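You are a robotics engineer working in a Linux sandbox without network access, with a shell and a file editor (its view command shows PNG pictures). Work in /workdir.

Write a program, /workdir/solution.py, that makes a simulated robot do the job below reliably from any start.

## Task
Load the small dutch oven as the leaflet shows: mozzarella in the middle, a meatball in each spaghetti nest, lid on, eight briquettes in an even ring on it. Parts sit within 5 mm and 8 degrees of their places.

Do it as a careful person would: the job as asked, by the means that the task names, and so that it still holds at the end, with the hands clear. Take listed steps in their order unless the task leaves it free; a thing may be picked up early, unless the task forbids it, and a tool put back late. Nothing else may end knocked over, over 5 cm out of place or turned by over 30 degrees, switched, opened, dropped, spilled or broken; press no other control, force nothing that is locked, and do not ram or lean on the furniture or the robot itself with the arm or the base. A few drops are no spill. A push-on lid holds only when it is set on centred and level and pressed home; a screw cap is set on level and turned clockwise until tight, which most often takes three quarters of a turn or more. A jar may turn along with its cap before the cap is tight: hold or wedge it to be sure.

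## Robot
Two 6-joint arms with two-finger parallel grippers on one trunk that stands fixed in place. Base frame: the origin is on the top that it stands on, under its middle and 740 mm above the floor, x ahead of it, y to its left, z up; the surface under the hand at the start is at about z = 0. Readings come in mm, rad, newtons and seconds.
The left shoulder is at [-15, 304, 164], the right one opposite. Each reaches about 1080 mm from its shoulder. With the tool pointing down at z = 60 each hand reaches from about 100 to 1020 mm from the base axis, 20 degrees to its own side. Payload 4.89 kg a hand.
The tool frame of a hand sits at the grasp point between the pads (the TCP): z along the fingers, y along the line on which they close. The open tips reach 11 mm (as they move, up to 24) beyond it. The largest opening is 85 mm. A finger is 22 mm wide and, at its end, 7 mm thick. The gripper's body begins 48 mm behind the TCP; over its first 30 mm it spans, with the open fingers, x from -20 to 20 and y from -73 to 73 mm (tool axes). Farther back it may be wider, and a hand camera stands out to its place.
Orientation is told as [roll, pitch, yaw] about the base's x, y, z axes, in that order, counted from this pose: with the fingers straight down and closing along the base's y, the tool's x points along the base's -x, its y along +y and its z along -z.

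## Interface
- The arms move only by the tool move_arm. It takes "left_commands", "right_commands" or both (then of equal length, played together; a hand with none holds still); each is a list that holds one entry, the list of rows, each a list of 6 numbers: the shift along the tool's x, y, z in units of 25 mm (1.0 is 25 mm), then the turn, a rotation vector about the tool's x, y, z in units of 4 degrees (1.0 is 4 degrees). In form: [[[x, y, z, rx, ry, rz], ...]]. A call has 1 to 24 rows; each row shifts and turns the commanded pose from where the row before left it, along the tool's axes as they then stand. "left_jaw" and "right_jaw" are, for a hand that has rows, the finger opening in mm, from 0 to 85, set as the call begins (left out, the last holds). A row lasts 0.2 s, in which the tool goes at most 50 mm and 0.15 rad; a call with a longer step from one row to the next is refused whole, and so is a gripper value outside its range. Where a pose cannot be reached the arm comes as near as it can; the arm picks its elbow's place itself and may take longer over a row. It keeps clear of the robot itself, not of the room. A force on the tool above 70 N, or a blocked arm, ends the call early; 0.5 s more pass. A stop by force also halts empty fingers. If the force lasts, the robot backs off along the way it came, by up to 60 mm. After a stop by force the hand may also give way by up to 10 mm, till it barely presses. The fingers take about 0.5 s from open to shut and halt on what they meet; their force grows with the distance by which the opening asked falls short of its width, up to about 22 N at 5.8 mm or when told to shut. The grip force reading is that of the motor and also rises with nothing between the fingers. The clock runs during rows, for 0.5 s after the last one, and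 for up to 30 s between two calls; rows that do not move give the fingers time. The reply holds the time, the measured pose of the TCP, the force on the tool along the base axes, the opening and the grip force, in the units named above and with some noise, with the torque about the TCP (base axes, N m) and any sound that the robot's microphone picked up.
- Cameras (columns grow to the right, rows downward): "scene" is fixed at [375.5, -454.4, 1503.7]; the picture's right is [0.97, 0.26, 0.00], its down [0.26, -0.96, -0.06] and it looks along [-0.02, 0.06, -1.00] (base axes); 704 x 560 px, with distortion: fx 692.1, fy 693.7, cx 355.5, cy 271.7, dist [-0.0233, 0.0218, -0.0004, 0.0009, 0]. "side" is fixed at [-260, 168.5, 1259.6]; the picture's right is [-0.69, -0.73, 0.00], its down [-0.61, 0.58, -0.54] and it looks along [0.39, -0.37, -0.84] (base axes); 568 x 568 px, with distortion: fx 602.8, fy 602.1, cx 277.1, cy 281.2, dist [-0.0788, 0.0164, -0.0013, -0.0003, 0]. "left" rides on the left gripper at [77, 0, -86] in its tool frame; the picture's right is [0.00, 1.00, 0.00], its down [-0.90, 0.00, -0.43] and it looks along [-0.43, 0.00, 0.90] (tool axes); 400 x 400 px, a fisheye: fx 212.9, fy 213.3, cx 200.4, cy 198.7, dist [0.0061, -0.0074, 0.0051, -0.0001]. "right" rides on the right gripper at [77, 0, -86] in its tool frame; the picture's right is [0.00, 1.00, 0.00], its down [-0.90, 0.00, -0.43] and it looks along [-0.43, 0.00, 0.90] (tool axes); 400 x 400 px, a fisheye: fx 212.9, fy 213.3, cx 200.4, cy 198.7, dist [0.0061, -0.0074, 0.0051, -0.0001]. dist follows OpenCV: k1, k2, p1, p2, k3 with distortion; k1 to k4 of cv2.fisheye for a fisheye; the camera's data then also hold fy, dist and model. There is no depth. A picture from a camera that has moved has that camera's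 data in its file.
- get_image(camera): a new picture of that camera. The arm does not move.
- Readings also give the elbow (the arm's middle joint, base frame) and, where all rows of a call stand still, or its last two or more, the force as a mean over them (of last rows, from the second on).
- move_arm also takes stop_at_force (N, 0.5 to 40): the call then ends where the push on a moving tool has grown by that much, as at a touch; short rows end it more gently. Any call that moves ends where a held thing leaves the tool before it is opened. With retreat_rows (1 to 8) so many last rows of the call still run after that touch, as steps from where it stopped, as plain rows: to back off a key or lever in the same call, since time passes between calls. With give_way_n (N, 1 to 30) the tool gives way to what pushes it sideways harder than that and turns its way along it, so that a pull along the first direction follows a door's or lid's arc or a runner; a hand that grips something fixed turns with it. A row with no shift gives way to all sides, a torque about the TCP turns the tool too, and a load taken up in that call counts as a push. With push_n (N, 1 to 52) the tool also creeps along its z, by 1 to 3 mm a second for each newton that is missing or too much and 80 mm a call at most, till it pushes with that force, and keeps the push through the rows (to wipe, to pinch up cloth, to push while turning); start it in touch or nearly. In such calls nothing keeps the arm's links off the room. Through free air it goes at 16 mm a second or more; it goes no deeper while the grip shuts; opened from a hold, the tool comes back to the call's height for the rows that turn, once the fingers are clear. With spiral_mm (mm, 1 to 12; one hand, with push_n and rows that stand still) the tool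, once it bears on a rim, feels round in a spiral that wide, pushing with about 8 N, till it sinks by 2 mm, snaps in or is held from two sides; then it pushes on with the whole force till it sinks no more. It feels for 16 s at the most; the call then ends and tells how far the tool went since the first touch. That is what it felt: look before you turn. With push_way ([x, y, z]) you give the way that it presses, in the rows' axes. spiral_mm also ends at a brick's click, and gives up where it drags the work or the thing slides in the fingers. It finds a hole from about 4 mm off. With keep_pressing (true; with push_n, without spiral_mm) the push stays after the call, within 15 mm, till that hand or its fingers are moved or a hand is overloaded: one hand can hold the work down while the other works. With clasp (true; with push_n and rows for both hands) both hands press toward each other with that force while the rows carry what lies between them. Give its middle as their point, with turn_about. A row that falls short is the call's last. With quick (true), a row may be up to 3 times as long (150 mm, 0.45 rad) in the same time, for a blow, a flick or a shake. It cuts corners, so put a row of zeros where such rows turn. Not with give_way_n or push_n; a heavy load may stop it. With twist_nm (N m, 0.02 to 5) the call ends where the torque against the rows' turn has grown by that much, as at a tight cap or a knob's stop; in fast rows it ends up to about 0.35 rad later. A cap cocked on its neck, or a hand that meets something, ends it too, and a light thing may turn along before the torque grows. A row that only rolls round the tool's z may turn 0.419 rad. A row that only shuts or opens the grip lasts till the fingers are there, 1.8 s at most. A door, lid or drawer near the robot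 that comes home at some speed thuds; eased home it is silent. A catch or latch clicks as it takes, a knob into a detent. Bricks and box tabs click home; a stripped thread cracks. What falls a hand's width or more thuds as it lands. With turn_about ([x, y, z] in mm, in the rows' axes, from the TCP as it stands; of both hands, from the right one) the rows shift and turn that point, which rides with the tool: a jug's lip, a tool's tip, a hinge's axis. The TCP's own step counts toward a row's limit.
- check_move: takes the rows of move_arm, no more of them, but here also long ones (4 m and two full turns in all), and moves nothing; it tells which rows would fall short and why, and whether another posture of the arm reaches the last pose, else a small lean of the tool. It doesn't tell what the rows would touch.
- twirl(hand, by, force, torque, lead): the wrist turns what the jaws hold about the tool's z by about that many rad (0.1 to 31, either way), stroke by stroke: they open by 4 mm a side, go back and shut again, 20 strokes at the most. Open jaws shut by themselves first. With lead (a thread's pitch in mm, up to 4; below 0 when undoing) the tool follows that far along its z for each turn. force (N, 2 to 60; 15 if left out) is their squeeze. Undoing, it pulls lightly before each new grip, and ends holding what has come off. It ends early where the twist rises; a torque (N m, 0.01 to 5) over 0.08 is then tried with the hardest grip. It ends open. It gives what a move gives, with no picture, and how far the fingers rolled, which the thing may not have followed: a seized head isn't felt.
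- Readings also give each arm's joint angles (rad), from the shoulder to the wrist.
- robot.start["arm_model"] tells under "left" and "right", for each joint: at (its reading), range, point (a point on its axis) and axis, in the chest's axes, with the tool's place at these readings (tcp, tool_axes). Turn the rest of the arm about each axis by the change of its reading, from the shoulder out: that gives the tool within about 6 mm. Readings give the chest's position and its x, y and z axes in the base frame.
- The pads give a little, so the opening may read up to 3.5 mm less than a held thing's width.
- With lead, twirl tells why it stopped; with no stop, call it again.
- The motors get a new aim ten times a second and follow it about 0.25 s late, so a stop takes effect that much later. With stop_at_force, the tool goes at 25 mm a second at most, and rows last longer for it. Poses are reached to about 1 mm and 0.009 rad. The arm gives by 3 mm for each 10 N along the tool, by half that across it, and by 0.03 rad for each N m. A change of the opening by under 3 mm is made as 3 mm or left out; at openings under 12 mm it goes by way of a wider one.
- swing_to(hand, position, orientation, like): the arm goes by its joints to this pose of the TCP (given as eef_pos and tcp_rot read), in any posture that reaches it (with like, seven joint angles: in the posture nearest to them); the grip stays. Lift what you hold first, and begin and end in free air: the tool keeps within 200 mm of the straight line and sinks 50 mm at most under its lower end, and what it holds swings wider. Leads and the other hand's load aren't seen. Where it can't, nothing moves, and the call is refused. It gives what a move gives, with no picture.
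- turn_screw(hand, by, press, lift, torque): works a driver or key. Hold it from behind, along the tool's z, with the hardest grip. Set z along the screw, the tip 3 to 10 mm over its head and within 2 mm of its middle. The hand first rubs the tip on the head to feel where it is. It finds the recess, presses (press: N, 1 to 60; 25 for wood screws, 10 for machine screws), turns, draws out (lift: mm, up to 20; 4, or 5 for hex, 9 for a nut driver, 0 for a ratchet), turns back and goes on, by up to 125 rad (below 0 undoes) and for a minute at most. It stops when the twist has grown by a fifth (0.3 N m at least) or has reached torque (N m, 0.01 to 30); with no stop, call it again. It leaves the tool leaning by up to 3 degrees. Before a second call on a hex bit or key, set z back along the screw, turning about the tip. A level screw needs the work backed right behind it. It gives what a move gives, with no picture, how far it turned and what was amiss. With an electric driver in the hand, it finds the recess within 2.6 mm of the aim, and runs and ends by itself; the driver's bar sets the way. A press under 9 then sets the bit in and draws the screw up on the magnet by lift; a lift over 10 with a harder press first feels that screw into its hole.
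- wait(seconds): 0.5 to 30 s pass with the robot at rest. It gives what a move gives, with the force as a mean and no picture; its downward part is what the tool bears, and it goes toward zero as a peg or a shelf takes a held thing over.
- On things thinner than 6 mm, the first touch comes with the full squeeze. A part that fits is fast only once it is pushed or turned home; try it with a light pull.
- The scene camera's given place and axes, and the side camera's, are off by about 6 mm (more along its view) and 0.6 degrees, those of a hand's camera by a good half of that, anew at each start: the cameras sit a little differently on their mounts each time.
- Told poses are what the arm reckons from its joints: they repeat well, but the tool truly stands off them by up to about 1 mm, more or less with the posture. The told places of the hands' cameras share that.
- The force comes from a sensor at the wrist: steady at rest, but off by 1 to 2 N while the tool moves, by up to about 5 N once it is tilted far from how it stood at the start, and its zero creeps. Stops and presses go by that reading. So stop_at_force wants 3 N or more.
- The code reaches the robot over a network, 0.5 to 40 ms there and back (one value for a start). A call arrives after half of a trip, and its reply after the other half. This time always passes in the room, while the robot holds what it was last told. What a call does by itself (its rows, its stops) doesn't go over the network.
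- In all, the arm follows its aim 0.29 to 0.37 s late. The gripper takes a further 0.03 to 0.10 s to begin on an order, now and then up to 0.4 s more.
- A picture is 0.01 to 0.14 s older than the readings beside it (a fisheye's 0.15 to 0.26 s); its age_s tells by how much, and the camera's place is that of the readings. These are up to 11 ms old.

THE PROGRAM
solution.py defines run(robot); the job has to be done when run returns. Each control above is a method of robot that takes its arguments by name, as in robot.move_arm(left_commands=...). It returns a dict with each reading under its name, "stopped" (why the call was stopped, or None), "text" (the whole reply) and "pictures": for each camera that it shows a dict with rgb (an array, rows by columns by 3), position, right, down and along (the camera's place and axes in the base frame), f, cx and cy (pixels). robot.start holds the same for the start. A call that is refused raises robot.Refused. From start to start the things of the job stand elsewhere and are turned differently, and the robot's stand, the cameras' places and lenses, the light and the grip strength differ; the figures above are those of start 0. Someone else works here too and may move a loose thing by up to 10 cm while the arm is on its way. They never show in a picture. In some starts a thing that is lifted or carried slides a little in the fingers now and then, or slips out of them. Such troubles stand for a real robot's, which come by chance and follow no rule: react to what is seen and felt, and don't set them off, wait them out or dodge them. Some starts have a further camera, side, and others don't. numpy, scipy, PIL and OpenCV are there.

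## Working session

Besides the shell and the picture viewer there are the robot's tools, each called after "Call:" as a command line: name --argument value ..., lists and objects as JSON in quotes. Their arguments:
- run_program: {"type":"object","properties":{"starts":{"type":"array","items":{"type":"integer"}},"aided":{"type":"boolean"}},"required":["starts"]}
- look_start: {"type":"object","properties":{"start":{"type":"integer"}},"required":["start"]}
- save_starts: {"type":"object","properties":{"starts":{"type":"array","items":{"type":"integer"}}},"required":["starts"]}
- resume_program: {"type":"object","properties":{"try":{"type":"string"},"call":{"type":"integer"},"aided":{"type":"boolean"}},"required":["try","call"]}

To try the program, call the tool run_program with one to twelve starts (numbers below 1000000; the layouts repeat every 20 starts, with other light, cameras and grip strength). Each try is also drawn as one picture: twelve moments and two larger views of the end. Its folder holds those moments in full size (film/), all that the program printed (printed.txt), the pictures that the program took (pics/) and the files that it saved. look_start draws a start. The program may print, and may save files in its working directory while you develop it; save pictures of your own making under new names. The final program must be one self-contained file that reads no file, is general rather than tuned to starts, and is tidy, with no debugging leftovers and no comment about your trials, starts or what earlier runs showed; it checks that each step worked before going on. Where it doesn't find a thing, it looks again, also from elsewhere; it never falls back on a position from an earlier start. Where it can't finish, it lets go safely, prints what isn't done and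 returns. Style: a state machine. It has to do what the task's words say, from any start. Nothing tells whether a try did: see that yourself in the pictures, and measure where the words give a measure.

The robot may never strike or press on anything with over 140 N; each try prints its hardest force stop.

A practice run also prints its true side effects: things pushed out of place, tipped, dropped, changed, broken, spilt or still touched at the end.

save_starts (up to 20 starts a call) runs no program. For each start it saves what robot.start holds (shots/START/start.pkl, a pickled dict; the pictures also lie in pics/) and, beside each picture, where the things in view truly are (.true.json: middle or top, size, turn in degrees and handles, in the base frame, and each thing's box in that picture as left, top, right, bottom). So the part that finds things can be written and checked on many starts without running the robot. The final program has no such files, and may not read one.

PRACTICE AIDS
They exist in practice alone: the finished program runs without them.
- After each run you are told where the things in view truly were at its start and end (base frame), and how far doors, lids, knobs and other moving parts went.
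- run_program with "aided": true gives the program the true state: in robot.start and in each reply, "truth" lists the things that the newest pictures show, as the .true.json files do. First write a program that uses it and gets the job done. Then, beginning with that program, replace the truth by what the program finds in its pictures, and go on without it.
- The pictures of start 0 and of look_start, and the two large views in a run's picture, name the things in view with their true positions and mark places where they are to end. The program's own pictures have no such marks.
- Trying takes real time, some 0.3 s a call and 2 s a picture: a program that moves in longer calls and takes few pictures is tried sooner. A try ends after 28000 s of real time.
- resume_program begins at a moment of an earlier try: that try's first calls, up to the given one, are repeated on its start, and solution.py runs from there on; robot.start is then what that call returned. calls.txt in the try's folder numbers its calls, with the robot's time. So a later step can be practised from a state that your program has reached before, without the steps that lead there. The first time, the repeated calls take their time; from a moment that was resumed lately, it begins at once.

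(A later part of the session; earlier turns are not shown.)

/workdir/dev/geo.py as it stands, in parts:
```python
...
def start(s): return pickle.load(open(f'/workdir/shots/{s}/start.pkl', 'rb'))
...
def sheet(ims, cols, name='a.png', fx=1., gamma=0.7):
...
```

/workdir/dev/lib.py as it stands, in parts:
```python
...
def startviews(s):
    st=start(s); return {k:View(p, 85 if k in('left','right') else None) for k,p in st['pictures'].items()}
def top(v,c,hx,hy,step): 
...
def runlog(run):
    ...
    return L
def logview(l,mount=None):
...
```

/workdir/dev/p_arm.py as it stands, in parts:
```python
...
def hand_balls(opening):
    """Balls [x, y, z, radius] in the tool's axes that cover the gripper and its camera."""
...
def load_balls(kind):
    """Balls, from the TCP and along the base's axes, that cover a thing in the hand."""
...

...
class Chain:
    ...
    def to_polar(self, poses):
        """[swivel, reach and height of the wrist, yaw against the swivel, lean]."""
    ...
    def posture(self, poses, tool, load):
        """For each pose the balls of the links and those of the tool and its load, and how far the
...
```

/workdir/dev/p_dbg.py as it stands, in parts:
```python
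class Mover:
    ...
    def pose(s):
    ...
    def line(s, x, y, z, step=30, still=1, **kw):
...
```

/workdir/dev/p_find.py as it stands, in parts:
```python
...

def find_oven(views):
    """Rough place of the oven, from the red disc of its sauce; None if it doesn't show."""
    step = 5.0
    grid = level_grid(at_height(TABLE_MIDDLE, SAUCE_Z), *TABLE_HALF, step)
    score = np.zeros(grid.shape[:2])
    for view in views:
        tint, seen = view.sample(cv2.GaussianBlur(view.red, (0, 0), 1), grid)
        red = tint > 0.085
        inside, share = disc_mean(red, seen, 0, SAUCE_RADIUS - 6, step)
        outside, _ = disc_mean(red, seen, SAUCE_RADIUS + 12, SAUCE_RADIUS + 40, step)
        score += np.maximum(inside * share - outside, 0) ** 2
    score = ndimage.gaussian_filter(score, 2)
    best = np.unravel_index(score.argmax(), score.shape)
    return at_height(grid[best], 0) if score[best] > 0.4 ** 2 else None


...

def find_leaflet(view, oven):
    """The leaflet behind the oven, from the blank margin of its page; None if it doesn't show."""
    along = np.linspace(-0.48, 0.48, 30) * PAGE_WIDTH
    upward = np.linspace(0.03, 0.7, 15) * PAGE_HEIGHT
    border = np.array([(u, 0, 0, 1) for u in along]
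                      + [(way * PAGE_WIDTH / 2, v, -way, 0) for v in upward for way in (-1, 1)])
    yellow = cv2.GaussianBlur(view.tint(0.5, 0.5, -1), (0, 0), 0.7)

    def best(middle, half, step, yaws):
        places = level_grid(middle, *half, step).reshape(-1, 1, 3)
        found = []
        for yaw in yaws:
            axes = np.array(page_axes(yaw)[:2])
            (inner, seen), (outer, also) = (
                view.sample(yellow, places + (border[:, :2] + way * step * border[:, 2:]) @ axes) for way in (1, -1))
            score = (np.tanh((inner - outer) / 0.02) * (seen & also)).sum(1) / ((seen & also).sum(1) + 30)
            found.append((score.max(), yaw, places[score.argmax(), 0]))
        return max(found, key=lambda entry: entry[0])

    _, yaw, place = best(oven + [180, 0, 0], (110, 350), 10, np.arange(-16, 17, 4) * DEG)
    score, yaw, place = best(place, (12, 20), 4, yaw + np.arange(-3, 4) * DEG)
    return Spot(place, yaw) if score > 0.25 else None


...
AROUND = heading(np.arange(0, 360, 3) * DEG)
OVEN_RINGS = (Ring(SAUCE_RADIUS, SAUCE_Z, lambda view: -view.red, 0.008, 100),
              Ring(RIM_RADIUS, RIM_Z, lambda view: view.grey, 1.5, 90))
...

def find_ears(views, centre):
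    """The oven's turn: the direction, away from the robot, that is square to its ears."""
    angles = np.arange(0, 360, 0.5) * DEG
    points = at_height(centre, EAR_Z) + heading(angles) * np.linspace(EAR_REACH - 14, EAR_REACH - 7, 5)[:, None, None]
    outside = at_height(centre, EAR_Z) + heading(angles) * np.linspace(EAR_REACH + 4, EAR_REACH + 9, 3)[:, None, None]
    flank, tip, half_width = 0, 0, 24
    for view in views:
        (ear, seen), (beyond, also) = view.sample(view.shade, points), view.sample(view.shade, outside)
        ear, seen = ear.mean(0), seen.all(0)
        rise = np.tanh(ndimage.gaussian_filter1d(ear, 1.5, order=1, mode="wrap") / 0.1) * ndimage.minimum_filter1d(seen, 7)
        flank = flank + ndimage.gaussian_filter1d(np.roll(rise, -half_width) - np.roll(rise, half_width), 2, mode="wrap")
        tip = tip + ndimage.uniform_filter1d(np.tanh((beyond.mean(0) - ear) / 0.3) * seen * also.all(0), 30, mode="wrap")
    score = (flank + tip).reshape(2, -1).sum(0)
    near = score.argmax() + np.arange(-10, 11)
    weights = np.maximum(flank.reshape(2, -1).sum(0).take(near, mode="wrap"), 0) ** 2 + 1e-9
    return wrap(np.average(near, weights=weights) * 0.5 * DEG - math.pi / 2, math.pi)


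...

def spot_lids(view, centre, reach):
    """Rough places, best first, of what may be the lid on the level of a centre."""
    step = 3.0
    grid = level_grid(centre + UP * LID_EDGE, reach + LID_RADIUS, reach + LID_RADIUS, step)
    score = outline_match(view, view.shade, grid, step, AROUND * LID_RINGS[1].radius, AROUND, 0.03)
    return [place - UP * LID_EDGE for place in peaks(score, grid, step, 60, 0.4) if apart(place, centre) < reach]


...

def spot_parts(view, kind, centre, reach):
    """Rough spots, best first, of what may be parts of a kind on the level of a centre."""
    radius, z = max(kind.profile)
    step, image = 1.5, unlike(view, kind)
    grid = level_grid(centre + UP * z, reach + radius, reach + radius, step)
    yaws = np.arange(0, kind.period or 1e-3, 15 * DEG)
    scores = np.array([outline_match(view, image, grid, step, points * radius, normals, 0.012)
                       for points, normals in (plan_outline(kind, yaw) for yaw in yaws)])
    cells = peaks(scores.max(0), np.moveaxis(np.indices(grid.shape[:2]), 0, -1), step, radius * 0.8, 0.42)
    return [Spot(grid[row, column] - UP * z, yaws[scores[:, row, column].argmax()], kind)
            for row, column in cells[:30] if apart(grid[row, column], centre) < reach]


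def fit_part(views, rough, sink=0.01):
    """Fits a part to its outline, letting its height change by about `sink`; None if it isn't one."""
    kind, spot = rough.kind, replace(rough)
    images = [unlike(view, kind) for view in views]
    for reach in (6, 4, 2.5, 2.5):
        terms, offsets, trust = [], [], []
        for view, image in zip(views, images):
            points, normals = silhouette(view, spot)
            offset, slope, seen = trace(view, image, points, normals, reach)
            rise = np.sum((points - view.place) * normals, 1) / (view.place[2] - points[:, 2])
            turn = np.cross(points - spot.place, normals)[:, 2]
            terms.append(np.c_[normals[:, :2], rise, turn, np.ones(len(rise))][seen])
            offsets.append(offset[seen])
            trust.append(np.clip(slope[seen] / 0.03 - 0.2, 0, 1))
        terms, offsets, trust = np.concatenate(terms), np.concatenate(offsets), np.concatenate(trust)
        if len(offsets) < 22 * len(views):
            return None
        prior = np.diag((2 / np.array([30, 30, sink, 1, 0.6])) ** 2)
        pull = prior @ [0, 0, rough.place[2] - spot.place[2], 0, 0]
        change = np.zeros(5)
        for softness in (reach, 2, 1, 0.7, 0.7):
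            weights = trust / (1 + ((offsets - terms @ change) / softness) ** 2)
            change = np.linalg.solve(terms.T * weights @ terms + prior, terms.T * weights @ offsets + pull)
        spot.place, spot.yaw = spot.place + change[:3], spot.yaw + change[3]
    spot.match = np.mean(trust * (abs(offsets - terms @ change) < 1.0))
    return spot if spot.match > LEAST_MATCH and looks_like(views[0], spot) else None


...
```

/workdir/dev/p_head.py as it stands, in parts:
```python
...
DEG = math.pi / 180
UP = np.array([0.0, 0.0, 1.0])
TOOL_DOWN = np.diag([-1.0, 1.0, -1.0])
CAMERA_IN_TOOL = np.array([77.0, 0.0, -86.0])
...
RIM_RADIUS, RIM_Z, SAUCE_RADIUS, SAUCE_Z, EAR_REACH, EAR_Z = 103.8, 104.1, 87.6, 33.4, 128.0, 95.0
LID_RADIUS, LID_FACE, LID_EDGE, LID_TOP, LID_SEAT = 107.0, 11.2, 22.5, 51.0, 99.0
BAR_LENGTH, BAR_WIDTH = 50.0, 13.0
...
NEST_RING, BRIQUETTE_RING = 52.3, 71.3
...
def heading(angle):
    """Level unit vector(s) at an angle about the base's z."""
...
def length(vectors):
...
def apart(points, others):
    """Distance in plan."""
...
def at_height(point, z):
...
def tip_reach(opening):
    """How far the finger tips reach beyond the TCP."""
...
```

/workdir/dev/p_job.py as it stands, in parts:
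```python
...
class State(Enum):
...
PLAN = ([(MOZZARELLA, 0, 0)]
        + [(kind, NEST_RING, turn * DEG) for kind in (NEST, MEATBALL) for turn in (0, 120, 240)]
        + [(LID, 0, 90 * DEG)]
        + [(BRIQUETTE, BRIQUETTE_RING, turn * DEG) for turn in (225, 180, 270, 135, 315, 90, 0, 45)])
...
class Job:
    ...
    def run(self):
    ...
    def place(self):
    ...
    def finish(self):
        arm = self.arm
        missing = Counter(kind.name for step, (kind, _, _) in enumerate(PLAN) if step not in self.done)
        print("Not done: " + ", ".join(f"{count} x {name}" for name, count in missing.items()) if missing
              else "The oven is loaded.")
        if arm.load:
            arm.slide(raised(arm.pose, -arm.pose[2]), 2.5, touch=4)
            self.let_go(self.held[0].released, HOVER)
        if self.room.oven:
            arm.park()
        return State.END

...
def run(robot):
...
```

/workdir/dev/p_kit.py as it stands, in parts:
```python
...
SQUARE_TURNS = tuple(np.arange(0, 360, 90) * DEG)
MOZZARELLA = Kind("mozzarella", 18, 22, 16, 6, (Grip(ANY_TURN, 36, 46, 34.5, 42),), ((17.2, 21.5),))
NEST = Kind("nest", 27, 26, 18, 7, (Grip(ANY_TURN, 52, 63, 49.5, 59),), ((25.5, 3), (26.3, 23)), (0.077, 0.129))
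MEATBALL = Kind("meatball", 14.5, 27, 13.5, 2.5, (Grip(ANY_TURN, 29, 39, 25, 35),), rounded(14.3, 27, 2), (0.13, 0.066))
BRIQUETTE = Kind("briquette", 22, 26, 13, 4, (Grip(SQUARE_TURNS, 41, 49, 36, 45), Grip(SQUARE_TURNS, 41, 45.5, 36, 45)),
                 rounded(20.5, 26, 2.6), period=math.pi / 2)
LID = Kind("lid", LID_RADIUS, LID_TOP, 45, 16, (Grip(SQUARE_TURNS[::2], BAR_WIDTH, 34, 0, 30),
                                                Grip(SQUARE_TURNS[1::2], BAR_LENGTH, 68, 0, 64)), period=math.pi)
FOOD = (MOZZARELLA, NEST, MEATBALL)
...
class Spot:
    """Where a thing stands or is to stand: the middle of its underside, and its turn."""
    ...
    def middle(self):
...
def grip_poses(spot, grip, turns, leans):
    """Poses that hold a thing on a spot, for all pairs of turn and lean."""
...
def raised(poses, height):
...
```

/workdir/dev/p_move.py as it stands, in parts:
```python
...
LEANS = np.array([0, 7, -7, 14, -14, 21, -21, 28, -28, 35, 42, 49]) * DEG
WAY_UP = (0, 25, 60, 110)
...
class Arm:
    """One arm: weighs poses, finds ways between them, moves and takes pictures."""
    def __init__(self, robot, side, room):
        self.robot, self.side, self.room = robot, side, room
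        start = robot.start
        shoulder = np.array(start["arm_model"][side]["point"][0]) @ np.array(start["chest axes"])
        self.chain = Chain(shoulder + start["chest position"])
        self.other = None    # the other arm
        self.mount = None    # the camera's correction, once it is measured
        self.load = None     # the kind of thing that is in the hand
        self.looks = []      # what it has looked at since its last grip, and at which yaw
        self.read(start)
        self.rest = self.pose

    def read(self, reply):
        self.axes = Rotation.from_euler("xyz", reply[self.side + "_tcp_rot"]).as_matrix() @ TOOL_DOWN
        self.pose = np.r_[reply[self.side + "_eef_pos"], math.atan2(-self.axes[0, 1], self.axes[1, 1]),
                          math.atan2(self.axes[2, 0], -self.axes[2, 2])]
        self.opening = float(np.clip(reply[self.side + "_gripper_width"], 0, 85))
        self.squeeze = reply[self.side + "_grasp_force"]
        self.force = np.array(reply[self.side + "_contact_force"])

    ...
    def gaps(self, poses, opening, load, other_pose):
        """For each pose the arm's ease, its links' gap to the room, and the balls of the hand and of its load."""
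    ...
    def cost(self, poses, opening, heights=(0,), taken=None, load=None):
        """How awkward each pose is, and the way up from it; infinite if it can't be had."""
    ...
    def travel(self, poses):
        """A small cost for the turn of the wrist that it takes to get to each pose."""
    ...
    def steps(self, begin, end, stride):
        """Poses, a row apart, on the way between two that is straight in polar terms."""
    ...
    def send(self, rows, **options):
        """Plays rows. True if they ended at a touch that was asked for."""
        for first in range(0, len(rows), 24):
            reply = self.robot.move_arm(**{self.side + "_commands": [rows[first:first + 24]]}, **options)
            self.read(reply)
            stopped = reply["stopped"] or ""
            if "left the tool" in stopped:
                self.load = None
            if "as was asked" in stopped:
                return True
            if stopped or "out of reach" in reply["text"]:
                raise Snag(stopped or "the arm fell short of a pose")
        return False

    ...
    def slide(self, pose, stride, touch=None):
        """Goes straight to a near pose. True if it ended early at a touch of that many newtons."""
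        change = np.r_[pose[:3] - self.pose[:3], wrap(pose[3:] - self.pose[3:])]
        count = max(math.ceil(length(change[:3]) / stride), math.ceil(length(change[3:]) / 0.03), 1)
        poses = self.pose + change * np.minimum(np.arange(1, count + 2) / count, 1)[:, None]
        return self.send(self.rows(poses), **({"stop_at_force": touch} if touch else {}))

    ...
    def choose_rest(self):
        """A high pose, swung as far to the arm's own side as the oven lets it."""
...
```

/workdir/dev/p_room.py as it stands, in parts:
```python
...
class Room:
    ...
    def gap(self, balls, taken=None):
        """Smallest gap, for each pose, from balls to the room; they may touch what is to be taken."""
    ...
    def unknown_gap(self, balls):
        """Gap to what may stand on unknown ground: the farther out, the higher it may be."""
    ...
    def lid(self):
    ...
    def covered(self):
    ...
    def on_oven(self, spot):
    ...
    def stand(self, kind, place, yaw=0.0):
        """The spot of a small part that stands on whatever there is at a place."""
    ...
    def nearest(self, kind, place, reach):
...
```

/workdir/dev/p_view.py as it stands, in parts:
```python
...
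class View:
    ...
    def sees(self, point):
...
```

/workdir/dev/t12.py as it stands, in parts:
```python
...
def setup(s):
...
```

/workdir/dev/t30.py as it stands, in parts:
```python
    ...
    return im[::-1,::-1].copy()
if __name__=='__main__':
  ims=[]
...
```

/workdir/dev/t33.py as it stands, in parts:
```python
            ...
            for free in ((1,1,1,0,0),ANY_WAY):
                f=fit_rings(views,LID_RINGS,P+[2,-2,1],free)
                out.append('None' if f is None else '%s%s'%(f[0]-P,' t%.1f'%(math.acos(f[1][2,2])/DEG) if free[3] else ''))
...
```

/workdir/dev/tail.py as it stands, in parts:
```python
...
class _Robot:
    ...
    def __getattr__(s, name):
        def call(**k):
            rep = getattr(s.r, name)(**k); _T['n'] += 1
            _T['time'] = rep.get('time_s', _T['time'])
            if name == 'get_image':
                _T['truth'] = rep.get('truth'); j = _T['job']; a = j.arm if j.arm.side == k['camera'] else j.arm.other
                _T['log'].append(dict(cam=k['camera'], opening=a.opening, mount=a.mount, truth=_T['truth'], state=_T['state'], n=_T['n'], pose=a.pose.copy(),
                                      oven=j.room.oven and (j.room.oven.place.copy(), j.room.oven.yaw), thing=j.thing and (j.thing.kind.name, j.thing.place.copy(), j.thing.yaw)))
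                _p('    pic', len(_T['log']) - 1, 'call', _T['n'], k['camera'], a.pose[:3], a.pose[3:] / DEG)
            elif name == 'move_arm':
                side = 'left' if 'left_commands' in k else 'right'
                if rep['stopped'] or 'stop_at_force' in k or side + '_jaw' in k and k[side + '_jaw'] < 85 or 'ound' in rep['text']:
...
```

```bash
cd /workdir/dev && cat > fake.py <<'E'
"""offline kinematic run of the job with truth perception"""
import sys, time, io, contextlib, traceback
import lib
from lib import *
G=vars(lib)
np.set_printoptions(precision=0,suppress=True,linewidth=200)
RM=pickle.load(open('/workdir/dev/rooms.pkl','rb')); KN={k.name:k for k in (MOZZARELLA,NEST,MEATBALL,BRIQUETTE,LID)}
TILT=math.atan2(.43,.9); CAM=np.array([[0,-math.cos(TILT),-math.sin(TILT)],[1,0,0],[0,-math.sin(TILT),math.cos(TILT)]])
class Refused(Exception): pass
class Fake:
    Refused=Refused
    def __init__(s,lay,trouble=0,seed=0):
        s.start=start(lay%20); o,lp,ly,T=RM[lay%20]; s.rng=np.random.default_rng(seed+lay); s.trouble=trouble
        s.w=Room(Spot(o.copy()),Spot(lp,ly),[Spot(p.copy(),y,KN[k]) for p,y,k in T])
        s.st={k:dict(p=np.array(s.start[k+'_eef_pos'],float),R=Rotation.from_euler('xyz',s.start[k+'_tcp_rot']).as_matrix()@TOOL_DOWN,w=85.,held=None) for k in('left','right')}
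        s.t=0; s.calls=0; s.pics=0; s.events=[]; s.moved=False
    def reply(s,stopped=None):
        r=dict(stopped=stopped,text='',time_s=s.t); s.calls+=1
        for k,a in s.st.items():
            r[k+'_eef_pos']=a['p'].copy(); r[k+'_tcp_rot']=Rotation.from_matrix(a['R']@TOOL_DOWN).as_euler('xyz'); r[k+'_gripper_width']=a['w']; r[k+'_grasp_force']=10. if a['held'] else 0.; r[k+'_contact_force']=[0,0,0]; r[k+'_torque']=[0,0,0]
        return r
    def wait(s,seconds): s.t+=seconds; return s.reply()
    def check_move(s,**k): return dict(text='fine')
    def settle(s,t):
        if t.kind is LID: t.place=at_height(t.place,(LID_SEAT if apart(t.place,s.w.oven.place)<3.2 else LID_SEAT+4) if apart(t.place,s.w.oven.place)<100 else 0)
        else: t.place=s.w.stand(t.kind,t.place).place
        s.w.things.append(t)
    def clear(s,t,p): return apart(p,s.w.oven.place)>t.kind.radius+RIM_RADIUS+8 and all(apart(p,o.place)>t.kind.radius+o.kind.radius+2 for o in s.w.things if o is not t) and all(apart(p,s.start['arm_model'][k]['point'][0][:2]@np.array(s.start['chest axes'])[:2]+s.start['chest position'])>t.kind.radius+85 for k in s.st) and (p-s.w.leaflet.place)[0]<-t.kind.radius+(0 if abs((p-s.w.leaflet.place)[1])<210+t.kind.radius else 120) and p[0]>80+t.kind.radius/2
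    def move_arm(s,**k):
        side='left' if 'left_commands' in k else 'right'; a=s.st[side]; rows=k[side+'_commands'][0]; s.t+=0.5
        assert len(rows)<=24
        if side+'_jaw' in k:
            ask=k[side+'_jaw']
            if a['held'] and ask>a['w']: s.settle(a['held'][0]); a['held']=None
            if not a['held']:
                tip=a['p']+a['R'][:,2]*12; near=[t for t in s.w.things if length(t.place+UP*t.kind.grip_z-tip)<18 and not (t.kind in FOOD and s.w.covered())]
                near.sort(key=lambda t:length(t.place+UP*t.kind.grip_z-tip))
                a['w'],old=ask,a['w']
                if near and ask<old:
                    t=near[0]; wd=t.kind.grips[0].width if t.kind is not LID or abs(a['R'][:,1]@heading(np.array(t.yaw)))<.5 else BAR_LENGTH
                    if ask<wd:
                        a['w']=wd; s.w.things.remove(t); a['held']=(t,(t.place+UP*t.kind.grip_z-a['p'])@a['R'],t.yaw-math.atan2(-a['R'][0,1],a['R'][1,1]))
                        s.drop=s.t+s.rng.uniform(1,6) if s.rng.random()<s.trouble else 1e9
        for r in rows:
            r=np.array(r); assert length(r[:3])*25<=50.01 and length(r[3:])*4*DEG<=0.1501,('row too long',r)
            a['p']=a['p']+a['R']@r[:3]*25; a['R']=a['R']@Rotation.from_rotvec(r[3:]*4*DEG).as_matrix(); s.t+=0.2
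            if a['held']:
                t,off,dy=a['held']; t.place=a['p']+a['R']@off-UP*t.kind.grip_z; t.yaw=dy+math.atan2(-a['R'][0,1],a['R'][1,1])
                if 'stop_at_force' in k and t.place[2]<0: return s.reply('as was asked')
                if s.t>s.drop and 'stop_at_force' not in k:
                    for _ in range(200):
                        p=t.place+np.r_[s.rng.normal(0,8+_,2),0]
                        if s.clear(t,p) or apart(p,s.w.oven.place)<(90-t.kind.radius if t.kind is not LID else 30): break
                    t.place=p; t.yaw+=s.rng.normal(0,.3); s.settle(t); a['held']=None; a['w']-=3; s.events.append('drop %s %s'%(t.kind.name,t.place)); return s.reply('the held thing left the tool')
            elif a['w']<1 and (lid:=s.w.lid()):
                tip=a['p']+a['R'][:,2]*tip_reach(0); d=apart(tip,lid.place)
                if tip[2]<lid.place[2]+LID_EDGE+2 and 84<d<105: lid.place=lid.place+at_height(tip-lid.place,0)/d*(d-84)
        if s.trouble and not a['held'] and len(rows)>8 and s.rng.random()<s.trouble/8:
            ts=[t for t in s.w.things if not s.w.on_oven(t)]
            if ts:
                t=min(ts,key=lambda t:apart(t.place,a['p']))
                for _ in range(50):
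                    p=t.place+heading(np.array(s.rng.uniform(0,7)))*s.rng.uniform(40,100)
                    if s.clear(t,p): t.place=p; s.events.append('moved %s %s'%(t.kind.name,p)); break
        return s.reply()
    def get_image(s,camera):
        a=s.st[camera]; p=dict(s.start['pictures'][camera]); ax=a['R']@CAM; s.pics+=1; s.t+=0.3
        p.update(position=a['p']+a['R']@CAMERA_IN_TOOL,right=ax[:,0],down=ax[:,1],along=ax[:,2]); return dict(pictures={camera:p})
    def visible(s,v,t):
        if not v.sees(t.middle) or length(v.place-t.middle)>520: return False
        share=(v.place[2]-RIM_Z)/(v.place[2]-t.middle[2]); through=apart(v.place+(t.middle-v.place)*share,s.w.oven.place)<RIM_RADIUS
        return t.place[2]>50 or (not through if s.w.covered() or not s.w.on_oven(t) else through)
    def noisy(s,t): return replace(t,place=t.place+np.r_[s.rng.normal(0,.4,2),0],yaw=t.yaw+s.rng.normal(0,.01))
def patch(F):
    w=F.w; allthings=lambda:w.things+[a['held'][0] for a in F.st.values() if a['held']]
    G['find_oven']=lambda views:w.oven.place.copy(); G['find_leaflet']=lambda v,o:w.leaflet; G['find_ears']=lambda v,c:0.
    def fit_rings(views,rings,rough,free=None,calibrate=False):
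        if rings is G['OVEN_RINGS']: p=None if w.covered() else w.oven.place
        else: p=w.lid() and w.lid().place
        return (p.copy(),np.eye(3),np.zeros(6)) if p is not None and length(p-rough)<16 else None
    G['fit_rings']=fit_rings
    G['spot_lids']=lambda v,c,r:[at_height(t.place,c[2]) for t in w.things if t.kind is LID and F.visible(v,t) and apart(t.place,c)<r and abs(t.place[2]-c[2])<30]
    G['fit_lid']=lambda vs,rough,*a,**k:next((F.noisy(t) for t in allthings() if t.kind is LID and length(t.place-rough)<16),None)
    G['spot_parts']=lambda v,k,c,r:[replace(t) for t in w.things if t.kind is k and F.visible(v,t) and apart(t.place,c)<r and abs(t.place[2]-c[2])<15]
    G['fit_part']=lambda vs,rough,*a,**k:next((replace(F.noisy(t),brim=rough.brim) for t in allthings() if t.kind is rough.kind and length(t.place-rough.place)<8),None)
def go(lay,verbose=False,trouble=0,seed=0):
    F=Fake(lay,trouble,seed); patch(F); job=Job(F); out=io.StringIO(); t0=time.time(); n=[0]
    for st in State:
        if st is not State.END:
            def g(f=getattr(job,st.name.lower()),st=st):
                n[0]+=1
                if verbose: print(st.name,job.arm.side[0],job.step,job.goal and job.goal.kind.name,job.arm.pose[:3],job.arm.pose[3:]/DEG,*F.events); F.events.clear()
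                return f()
            setattr(job,st.name.lower(),g)
    with contextlib.redirect_stdout(sys.stdout if verbose else out):
        try: job.run()
        except Exception: print(traceback.format_exc())
    w=F.w; ok=0
    for kind,r,turn in PLAN:
        t=w.nearest(kind,w.oven.place+heading(np.array(turn))*r,4.5); ok+=t is not None
    lines=Counter(out.getvalue().strip().split('\n'))
    print(lay,'OK ' if ok==16 else 'BAD %d'%ok,'t=%d calls=%d pics=%d states=%d cpu=%d'%(F.t,F.calls,F.pics,n[0],time.time()-t0),'ev',len(F.events),'|'.join('%dx %s'%(c,l) for l,c in lines.items() if 'is loaded' not in l)[:420],flush=True)
    return job,F
if __name__=='__main__':
    a=sys.argv[1:]; v='-v' in a; a=[x for x in a if x!='-v']; tr=0
    if a[0]=='-t': tr=float(a[1]); a=a[2:]
    for lay in a: go(int(lay),v,tr)
E
export OMP_NUM_THREADS=1 OPENBLAS_NUM_THREADS=1; (timeout 560 python fake.py 0 1 2 3 4 5 6 7 8 9 > o1.txt 2>&1 & timeout 560 python fake.py 17 10 11 12 13 14 15 16 18 19 > o2.txt 2>&1; wait); cat o1.txt o2.txt
```

```text
0 OK  t=588 calls=250 pics=71 states=72 cpu=13 ev 0 
1 OK  t=586 calls=240 pics=70 states=70 cpu=11 ev 0 
2 OK  t=597 calls=244 pics=70 states=70 cpu=12 ev 0 
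3 OK  t=577 calls=249 pics=71 states=72 cpu=14 ev 0 
4 OK  t=610 calls=252 pics=75 states=73 cpu=12 ev 0 
5 OK  t=616 calls=254 pics=74 states=71 cpu=11 ev 0 
6 OK  t=594 calls=243 pics=70 states=70 cpu=11 ev 0 
7 OK  t=591 calls=249 pics=71 states=72 cpu=12 ev 0 
8 OK  t=583 calls=243 pics=70 states=70 cpu=12 ev 0 
9 OK  t=609 calls=258 pics=72 states=75 cpu=13 ev 0 
17 OK  t=572 calls=241 pics=70 states=70 cpu=11 ev 0 
10 OK  t=581 calls=246 pics=74 states=71 cpu=12 ev 0 
11 OK  t=595 calls=256 pics=72 states=74 cpu=13 ev 0 
12 OK  t=563 calls=236 pics=70 states=70 cpu=11 ev 0 
13 OK  t=590 calls=248 pics=75 states=73 cpu=12 ev 0 
14 OK  t=583 calls=240 pics=70 states=70 cpu=11 ev 0 
15 OK  t=605 calls=251 pics=74 states=71 cpu=11 ev 0 
16 OK  t=589 calls=244 pics=70 states=70 cpu=11 ev 0 
18 OK  t=607 calls=248 pics=75 states=73 cpu=12 ev 0 
19 OK  t=603 calls=250 pics=75 states=73 cpu=12 ev 0 
```

```bash
cd /workdir/dev && grep -h "GHOST" ../runs/012_start17/trace.txt | cut -c1-60 | head -8; grep -h "known" ../runs/012_start17/trace.txt | uniq | head; export OMP_NUM_THREADS=1 OPENBLAS_NUM_THREADS=1; (timeout 560 python fake.py -t 0.2 0 1 2 3 4 5 6 7 8 9 > o1.txt 2>&1 & timeout 560 python fake.py -t 0.2 17 10 11 12 13 14 15 16 18 19 > o2.txt 2>&1; wait); cat o1.txt o2.txt | sed 's/the held thing left the tool/LEFT/g' | cut -c1-300
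```

```text
   known {'lid': 1, 'nest': 3, 'meat': 2, 'briq': 5}
   known {'lid': 1, 'nest': 3, 'meat': 3, 'briq': 5}
   known {'lid': 1, 'briq': 7, 'mozz': 1, 'nest': 3, 'meat': 3}
   known {'briq': 7, 'mozz': 1, 'nest': 3, 'meat': 3, 'lid': 1}
   known {'mozz': 1, 'nest': 3, 'meat': 3, 'lid': 1, 'briq': 8}
0 OK  t=787 calls=349 pics=99 states=107 cpu=27 ev 8 7x place: LEFT
1 OK  t=695 calls=297 pics=87 states=91 cpu=18 ev 5 1x pick: the nest isn't where it was|2x place: LEFT|1x pick: LEFT
2 OK  t=754 calls=321 pics=94 states=98 cpu=22 ev 7 4x place: LEFT|2x pick: LEFT
3 OK  t=713 calls=320 pics=91 states=95 cpu=22 ev 6 3x place: LEFT|2x pick: LEFT
4 OK  t=809 calls=350 pics=104 states=109 cpu=22 ev 9 6x place: LEFT|1x pick: the fingers missed the briquette
5 OK  t=693 calls=293 pics=86 states=84 cpu=17 ev 3 2x pick: LEFT|1x place: LEFT
6 OK  t=718 calls=310 pics=90 states=94 cpu=20 ev 5 4x place: LEFT|1x pick: LEFT
7 BAD 4 t=384 calls=163 pics=49 states=62 cpu=10 ev 3 1x pick: LEFT|1x place: LEFT|3x pick: there is no free way for the right arm|4x pick: there is no free way for the left arm|1x Not done: 3 x meatball, 1 x lid, 8 x briquette
8 OK  t=699 calls=301 pics=87 states=90 cpu=17 ev 6 3x place: LEFT|1x pick: LEFT
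9 OK  t=721 calls=318 pics=89 states=97 cpu=19 ev 6 1x pick: the fingers missed the meatball|1x place: LEFT|1x pick: LEFT|1x pick: the fingers missed the lid
17 OK  t=725 calls=318 pics=91 states=96 cpu=25 ev 5 4x place: LEFT|1x pick: LEFT
10 OK  t=772 calls=345 pics=102 states=105 cpu=20 ev 7 5x place: LEFT|1x pick: LEFT|1x pick: the fingers missed the briquette
11 OK  t=739 calls=329 pics=92 states=97 cpu=22 ev 5 3x place: LEFT|2x pick: LEFT
12 OK  t=710 calls=311 pics=93 states=96 cpu=21 ev 6 2x place: LEFT|1x pick: the nest isn't where it was|3x pick: LEFT
13 OK  t=629 calls=266 pics=79 states=78 cpu=14 ev 2 1x place: LEFT
14 BAD 15 t=704 calls=313 pics=85 states=142 cpu=31 ev 3 2x place: LEFT|1x pick: there is no free way for the right arm|2x pick: there is no free way for the left arm|1x approach: there is no free way for the left arm|25x inspect: there is no free way for the left arm|1x Not done: 1 x briquette
15 BAD 5 t=436 calls=193 pics=39 states=94 cpu=25 ev 4 1x pick: the nest isn't where it was|2x place: LEFT|28x place: there is no free way for the left arm|1x Not done: 2 x meatball, 1 x lid, 8 x briquette
16 OK  t=751 calls=319 pics=94 states=98 cpu=19 ev 7 3x place: LEFT|2x pick: LEFT|1x pick: the briquette isn't where it was
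18 OK  t=653 calls=275 pics=83 states=83 cpu=14 ev 3 2x place: LEFT
19 OK  t=716 calls=308 pics=92 states=94 cpu=17 ev 6 4x place: LEFT
```

```bash
cd /workdir/dev && sed -n 396,406p ../runs/012_start17/trace.txt | cut -c1-120; cat > t35.py <<'E'
from t12 import *
np.set_printoptions(precision=1,suppress=True,linewidth=200)
order=(225, 180, 270, 135, 315, 90, 0, 45)
for s in (17,2,0,9,6):
  for d in ((0,0),(3,-1),(-3,2)):
    R,A=setup(s); R.oven.place=R.oven.place+[*d,0]; o=R.oven.place
    for a in A: a.choose_rest()
    lid=R.lid(); lid.place=o+UP*LID_SEAT; lid.yaw=np.pi/2
    bs=[t for t in R.things if t.kind is BRIQUETTE]; line=[]
    for k,t in zip(order,bs):
        g=R.stand(BRIQUETTE,o+heading(np.array(k*DEG))*BRIQUETTE_RING,k*DEG)
        R.things.remove(t)
        line.append('%d:'%k+','.join('%.1f'%a.cost(grip_poses(g,BRIQUETTE.grips[0],SQUARE_TURNS,LEANS),45,WAY_UP,None,BRIQUETTE).min() for a in A)); R.things.append(g)
    print(s,d,' '.join(line))
E
python t35.py
```

```text
      402 rows 9 [ 329.8 -573.2  153. ] F [-0.8 -0.2  0.8] w 40.8 g 17.9  
      403 rows 14 [ 330.8 -571.1  141.2] F [-0.5 -0.2  0.3] w 40.8 g 18.0  
      404 jaw 45.0 [ 330.9 -571.1  141.1] F [-0.6 -0.3  0.6] w 45.2 g 0.1  
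INSPECT t=668 call=406 right briquette
    pic 75 call 409 right [ 378.7 -515.8  223.9] [-14.8  13.1]
   oven [ 326.2 -501.8    0. ] 0.5 done 11 cpu 0.5
      lid off goal [ 0.2 -3.9 -0.2] 0 q1.00 err [ 1.4 -3.7 -0.2] y1 tilt 2.3
      briq off goal [ 0.1 -0.6  0. ] -1 q1.00 err [0. 0. 0.] y0 
      briq off goal [-0.2 -0.3  0. ] -1 q1.00 err [0. 0. 0.] y0 
      briq off goal [-0.8  1.1  0. ] -1 q1.00 err [0. 0. 0.] y0 
APPROACH t=670 call=409 right briquette
17 (0, 0) 225:0.4,inf 180:4.0,inf 270:1.5,inf 135:1.5,2.3 315:1.2,inf 90:1.4,2.3 0:1.2,1.7 45:1.3,1.9
17 (3, -1) 225:0.4,inf 180:3.6,inf 270:1.5,inf 135:1.5,2.2 315:1.2,inf 90:1.4,2.2 0:1.2,1.7 45:1.3,2.0
17 (-3, 2) 225:0.4,inf 180:4.3,inf 270:1.5,inf 135:1.5,2.5 315:1.2,inf 90:1.4,2.5 0:1.2,1.7 45:1.3,1.8
2 (0, 0) 225:0.4,inf 180:4.1,inf 270:1.5,inf 135:1.5,2.3 315:1.2,inf 90:1.4,2.3 0:1.2,1.7 45:1.3,1.9
2 (3, -1) 225:0.4,inf 180:3.6,inf 270:1.5,inf 135:1.5,2.2 315:1.2,inf 90:1.4,2.2 0:1.3,1.7 45:1.3,2.0
2 (-3, 2) 225:0.4,inf 180:4.4,inf 270:1.5,inf 135:1.5,2.5 315:1.2,inf 90:1.4,2.5 0:1.2,1.7 45:1.3,1.9
0 (0, 0) 225:0.3,0.4 180:1.6,inf 270:1.6,inf 135:1.4,2.5 315:1.5,2.2 90:1.3,1.3 0:1.2,1.4 45:1.2,1.2
0 (3, -1) 225:0.3,0.5 180:1.6,inf 270:1.5,inf 135:1.4,2.5 315:1.5,2.3 90:1.3,1.3 0:1.2,1.4 45:1.2,1.2
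0 (-3, 2) 225:0.3,0.4 180:1.6,inf 270:1.6,inf 135:1.4,2.4 315:1.5,2.1 90:1.4,1.3 0:1.2,1.4 45:1.3,1.2
9 (0, 0) 225:0.3,0.9 180:1.4,inf 270:2.3,2.0 135:1.3,1.5 315:1.5,1.3 90:1.2,1.1 0:1.3,1.4 45:1.1,1.1
9 (3, -1) 225:0.3,0.9 180:1.4,inf 270:2.2,2.1 135:1.3,1.5 315:1.5,1.4 90:1.2,1.1 0:1.2,1.3 45:1.1,1.1
9 (-3, 2) 225:0.3,0.9 180:1.5,inf 270:2.5,2.0 135:1.3,1.5 315:1.5,1.3 90:1.2,1.1 0:1.3,1.4 45:1.1,1.1
6 (0, 0) 225:0.4,inf 180:4.1,inf 270:1.5,inf 135:1.5,2.3 315:1.1,inf 90:1.4,2.3 0:1.3,1.7 45:1.3,2.0
6 (3, -1) 225:0.3,inf 180:3.6,inf 270:1.5,inf 135:1.5,2.2 315:1.1,inf 90:1.4,2.2 0:1.3,1.7 45:1.3,2.2
6 (-3, 2) 225:0.4,inf 180:4.4,inf 270:1.5,inf 135:1.5,2.5 315:1.2,inf 90:1.4,2.5 0:1.3,1.7 45:1.3,1.9
```

```bash
cd /workdir/dev && python fake.py -v -t 0.2 15 | grep -m3 -B7 "no free way" | cut -c1-130; echo; python fake.py -v -t 0.2 14 | grep -m4 -B6 "no free way" | cut -c1-130; echo;  python fake.py -v -t 0.2 7 | grep -m1 -B8 "no free way" | cut -c1-130
```

```text
PLACE l 5 meatball [185. 285.  71.] [-62.  28.]
place: the held thing left the tool
RECOVER l 5 meatball [288. 103. 161.] [-60.  28.] drop meatball [287. 125.   4.]
INSPECT l 5 meatball [316.  55. 229.] [-60.  13.]
APPROACH l 5 meatball [352. -48. 147.] [-60.  13.]
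PICK l 5 meatball [301. 179.  96.] [75. 13.]
PLACE l 5 meatball [284. 129.  73.] [-46. -14.]
place: there is no free way for the left arm
RECOVER l 5 meatball [284. 129.  73.] [-46. -14.]
PLACE l 5 meatball [284. 129. 108.] [-46. -14.]
place: there is no free way for the left arm
RECOVER l 5 meatball [284. 129. 108.] [-46. -14.]
PLACE l 5 meatball [284. 129. 143.] [-46. -14.]
place: there is no free way for the left arm

APPROACH r 14 briquette [ 338. -446.  224.] [75. 13.]
PICK r 14 briquette [479. -94.  96.] [165.  13.]
PLACE r 14 briquette [ 532. -108.   70.] [77.  0.]
INSPECT r 14 briquette [ 395. -500.  191.] [90.  0.]
APPROACH r 15 briquette [ 324. -444.  224.] [90. 13.]
PICK r 15 briquette [ 462. -329.   96.] [90. 13.]
pick: there is no free way for the right arm
--
INSPECT r 15 briquette [ 462. -329.  131.] [90. 13.]
APPROACH r 15 briquette [ 372. -528.  224.] [-30.  13.]
MEASURE l 15 briquette [346. 647. 432.] [60.  0.]
INSPECT l 15 briquette [ 353. -462.  221.] [75. 37.]
APPROACH l 15 briquette [ 344. -424.  210.] [75. 25.]
PICK l 15 briquette [ 462. -328.   96.] [90. 13.]
pick: there is no free way for the left arm
RECOVER l 15 briquette [ 462. -328.   96.] [90. 13.]
INSPECT l 15 briquette [ 462. -328.  131.] [90. 13.]
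APPROACH l 15 briquette [ 363. -432.  210.] [60. 25.]
PICK l 15 briquette [ 490. -337.   96.] [60. 13.]
pick: there is no free way for the left arm
RECOVER l 15 briquette [ 490. -337.   96.] [60. 13.]
INSPECT l 15 briquette [ 490. -337.  131.] [60. 13.]
APPROACH l 15 briquette [ 344. -424.  210.] [75. 25.] moved briquette [ 443. -324.    4.]
approach: there is no free way for the left arm

APPROACH r 4 meatball [ 372. -272.  147.] [30. 13.]
PICK r 4 meatball [297. -84.  96.] [30. 13.]
PLACE r 4 meatball [ 250. -113.   73.] [-40.   7.]
place: the held thing left the tool
RECOVER r 4 meatball [ 352. -236.  170.] [-64.   7.] drop meatball [ 338. -236.   33.]
INSPECT r 4 meatball [ 367. -290.  229.] [-75.  13.]
APPROACH r 4 meatball [ 372. -328.  147.] [-30.  13.]
PICK r 4 meatball [ 366. -188.  126.] [60. 13.]
pick: there is no free way for the right armTraceback (most recent call last):
  File "/workdir/dev/fake.py", line 107, in <module>
    for lay in a: go(int(lay),v,tr)
                  ~~^^^^^^^^^^^^^^^
  File "/workdir/dev/fake.py", line 102, in go
    print(lay,'OK ' if ok==16 else 'BAD %d'%ok,'t=%d calls=%d pics=%d states=%d cpu=%d'%(F.t,F.calls,F.pics,n[0],time.time()-t0),'ev',len(F.events),'|'.join('%dx %s'%(c,l) for l,c in lines.items() if 'is loaded' not in l)[:420],flush=True)
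    ~~~~~^^^^^^^^^^^^^^^^^^^^^^^^^^^^^^^^^^^^^^^^^^^^^^^^^^^^^^^^^^^^^^^^^^^^^^^^^^^^^^^^^^^^^^^^^^^^^^^^^^^^^^^^^^^^^^^^^^^^^^^^^^^^^^^^^^^^^^^^^^^^^^^^^^^^^^^^^^^^^^^^^^^^^^^^^^^^^^^^^^^^^^^^^^^^^^^^^^^^^^^^^^^^^^^^^^^^^^^^^^^^^^^^^^^^^^
BrokenPipeError: [Errno 32] Broken pipe
Exception ignored on flushing sys.stdout:
BrokenPipeError: [Errno 32] Broken pipe
```

```bash
cd /workdir/dev && cat > t36.py <<'E'
from fake import *
import fake
class Stop(BaseException): pass
og=Arm.go; cnt=[int(sys.argv[3])]
def g(self,poses,costs,hover=0.,taken=None):
    try: return og(self,poses,costs,hover,taken)
    except Snag:
        cnt[0]-=1
        if cnt[0]>=0 or not np.isfinite(costs).any(): raise
        P=poses.reshape(-1,5); c=(costs+self.travel(P)).ravel(); goal=raised(P[c.argmin()],hover)
        o=sys.__stdout__
        print('from',self.pose[:3],self.pose[3:]/DEG,'polar',self.chain.to_polar(self.pose)*[1/DEG,1,1,1/DEG,1/DEG],'\nto',goal[:3],goal[3:]/DEG,self.chain.to_polar(goal)*[1/DEG,1,1,1/DEG,1/DEG],'n',np.isfinite(c).sum(),'other',self.other.pose[:3],file=o)
        for level in (130,210,330):
            b,e=(raised(p,max(level-p[2],0)) for p in (self.pose,goal)); C=[self.pose,b,e,goal]
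            path=np.concatenate([self.pose[None]]+[self.steps(C[n],C[n+1],42) for n in range(3) if length(C[n+1]-C[n])>1e-6])
            ease,links,h,c=self.gaps(path,self.opening,self.load,self.other.pose); B=np.concatenate([h,c],1); e0=self.chain.posture(path,hand_balls(self.opening),load_balls(self.load))[2]
            print(level,'ease',ease[::2],'\n self',e0[::2],'\n links',links[::2],'\n gap',self.room.gap(B,taken)[::2],'\n unk',self.room.unknown_gap(B)[::2],file=o)
        raise Stop
Arm.go=g
try: go(int(sys.argv[1]),False,float(sys.argv[2]))
except Stop: pass
E
python t36.py 15 0.2 0; python t36.py 14 0.2 3
```

```text
from [380.  -7. 171.] [-60.  21.] polar [-42. 605. 233. -18.  21.] 
to [380.  -7. 171.] [300.  21.] [-42. 605. 233. -18.  21.] n 22 other [ 346. -648.  432.]
130 ease [71. 71.] 
 self [71. 71.] 
 links [71. 71.] 
 gap [51. 51.] 
 unk [190. 190.]
210 ease [71. 71. 71. 71.] 
 self [71. 71. 71. 71.] 
 links [71. 71. 71. 71.] 
 gap [51. 86. 86. 51.] 
 unk [190. 205. 205. 190.]
330 ease [71. 71. 71. 67. 71. 71. 71.] 
 self [71. 71. 71. 67. 71. 71. 71.] 
 links [71. 71. 71. 71. 71. 71. 71.] 
 gap [ 51. 106. 183. 200. 183. 106.  51.] 
 unk [190. 212. 242. 249. 242. 212. 190.]
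from [ 344. -424.  210.] [75. 25.] polar [-58. 796. 265. 133.  25.] 
to [346. 647. 432.] [60.  0.] [ 60. 340. 510.   0.   0.] n 1 other [ 346. -648.  432.]
130 ease [27. 37. 44. 52. 59. 65. 71. 77. 82. 86. 88. 87. 85. 84. 82. 81. 80. 79. 78. 77. 77. 77.] 
 self [30. 37. 44. 52. 59. 65. 71. 77. 82. 86. 88. 87. 85. 84. 82. 81. 80. 79. 78. 77. 77. 77.] 
 links [ 59.  71.  71.  71.  54.  23.  -1. -17. -26. -29. -24. -14.   1.  21.  45.  71.  71.  71.  71.  71.  71.  71.] 
 gap [ 61.  80.  71.  95.  56.  25.   1. -16. -26. -29. -26. -16.  -2.  17.  41.  67.  96. 128. 160. 194. 227. 251.] 
 unk [179. 145. 162. 184. 162. 143. 118.  71.  29.   7.  18.  29.  40.  51.  62.  73.  85.  96. 108. 120. 132. 141.]
210 ease [27. 37. 44. 52. 59. 65. 71. 77. 82. 86. 88. 87. 85. 84. 82. 81. 80. 79. 78. 77. 77. 77.] 
 self [30. 37. 44. 52. 59. 65. 71. 77. 82. 86. 88. 87. 85. 84. 82. 81. 80. 79. 78. 77. 77. 77.] 
 links [ 59.  71.  71.  71.  54.  23.  -1. -17. -26. -29. -24. -14.   1.  21.  45.  71.  71.  71.  71.  71.  71.  71.] 
 gap [ 61.  80.  71.  95.  56.  25.   1. -16. -26. -29. -26. -16.  -2.  17.  41.  67.  96. 128. 160. 194. 227. 251.] 
 unk [179. 145. 162. 184. 162. 143. 118.  71.  29.   7.  18.  29.  40.  51.  62.  73.  85.  96. 108. 120. 132. 141.]
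330 ease [27. 20.  7. 13. 21. 28. 35. 41. 47. 53. 59. 65. 70. 76. 81. 84. 82. 81. 80. 79. 78. 77. 77. 77.] 
 self [30. 20.  7. 13. 21. 28. 35. 41. 47. 53. 59. 65. 70. 76. 81. 84. 82. 81. 80. 79. 78. 77. 77. 77.] 
 links [ 59.  60.  58.  71.  71.  71.  54.  23.  -1. -17. -26. -29. -24. -14.   1.  21.  45.  71.  71.  71.  71.  71.  71.  71.] 
 gap [ 61. 121. 180. 155. 126.  95.  56.  25.   1. -16. -26. -29. -26. -16.  -2.  17.  41.  67.  96. 128. 160. 194. 227. 251.] 
 unk [179. 201. 223. 188. 203. 222. 198. 177. 150. 104.  71.  76.  80.  86.  91.  96. 102. 107. 113. 118. 124. 130. 136. 141.]
```

```bash
cd /workdir/dev && sed -i "s/    except Snag:/    except Snag as e:\n        if 'free way' not in str(e): raise/" t36.py && python t36.py 15 0.2 0; python fake.py -v -t 0.2 15 2>&1 | grep -m6 -A1 "no free way" | cut -c1-100 | tail -5
```

```text
from [284. 129.  73.] [-46. -14.] polar [-28. 278. 144. -18. -14.] 
to [303.  47. 170.] [195. -14.] [ -33.  447.  241. -132.  -14.] n 22 other [ 346. -648.  432.]
130 ease [39. 62. 74. 84. 87. 88. 89. 90. 90. 89. 87.] 
 self [39. 62. 74. 84. 87. 88. 89. 90. 90. 89. 87.] 
 links [71. 71. 71. 71. 71. 71. 71. 71. 71. 71. 71.] 
 gap [ 8. -3.  3. -3.  0. 10. 19. 27. 34. 41. 47.] 
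 unk [112. 127. 137. 142. 149. 135. 139. 145. 161. 175. 185.]
210 ease [39. 67. 81. 82. 84. 87. 88. 89. 90. 90. 89. 87. 87.] 
 self [39. 67. 81. 82. 84. 87. 88. 89. 90. 90. 89. 87. 87.] 
 links [71. 71. 71. 71. 71. 71. 71. 71. 71. 71. 71. 71. 71.] 
 gap [ 8.  1. 59. 73. 69. 69. 71. 73. 75. 77. 79. 81. 64.] 
 unk [112. 131. 156. 167. 170. 174. 159. 162. 166. 180. 192. 201. 195.]
330 ease [39. 69. 81. 81. 81. 83. 86. 88. 89. 90. 90. 89. 88. 87. 87. 87.] 
 self [39. 69. 81. 81. 81. 83. 86. 88. 89. 90. 90. 89. 88. 87. 87. 87.] 
 links [71. 71. 71. 71. 71. 71. 71. 71. 71. 71. 71. 71. 71. 71. 71. 71.] 
 gap [  8.   3.  67. 137. 192. 190. 189. 189. 190. 191. 192. 193. 194. 195. 137.  64.] 
 unk [112. 132. 159. 186. 207. 211. 222. 208. 205. 204. 218. 231. 241. 247. 224. 195.]
place: there is no free way for the left arm
RECOVER l 5 meatball [284. 129. 213.] [-46. -14.]
--
place: there is no free way for the left arm
RECOVER l 5 meatball [284. 129. 248.] [-46. -14.]
```

```bash
cd /workdir/dev && cat > t37.py <<'E'
from lib import *
np.set_printoptions(precision=1, suppress=True, linewidth=200)
ims=[]
def add(run,i,name,cond=lambda t:True,n=1):
    l=runlog(run)[i]; v=logview(l)
    ts=sorted([t for t in l['truth'] if name in t['name'] and cond(t)],key=lambda t:apart(np.array(t['centre']),v.place))[:n]
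    for t in ts: print(run,i,t['centre'],t['tilt']); ims.append(top(v,[*t['centre'][:2],t['foot_top_z'][1]],36,36,0.3))
L=runlog('012_start13')
add('012_start13',28,'nest',lambda t:t['tilt']>90); add('012_start13',27,'nest',lambda t:t['centre'][2]>40,2); add('012_start13',18,'nest')
up=[i for i,l in enumerate(L) if l['state']=='approach' and any('nest' in t['name'] and t['tilt']>90 and t['centre'][2]<30 and apart(np.array(t['centre']),l['pose'])<70 for t in l['truth'])]
for i in up[:1]: add('012_start13',i,'nest',lambda t:t['tilt']>90)
add('012_start13',66,'nest',lambda t:t['centre'][2]>40,3)
add('012_start5',17,'nest',lambda t:t['centre'][2]>40,1); add('012_start9',22,'nest',lambda t:t['centre'][2]>40,2); add('012_start0',18,'nest',lambda t:t['centre'][2]>40,1)
sheet(ims,4,gamma=0.8)
E
python t37.py
```

```text
012_start13 28 [317.0, -145.0, 46.0] 180
012_start13 27 [317.0, -145.0, 46.0] 180
012_start13 27 [377.0, -100.0, 46.0] 0
012_start13 18 [228.0, 183.0, 17.0] 0
012_start13 36 [226.0, 177.0, 17.0] 180
012_start13 66 [298.0, -56.0, 46.0] 0
012_start13 66 [377.0, -100.0, 46.0] 0
012_start13 66 [300.0, -148.0, 46.0] 180
012_start5 17 [378.0, -1.0, 46.0] 0
012_start9 22 [328.0, -250.0, 46.0] 0
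012_start0 18 [379.0, -400.0, 46.0] 0
```

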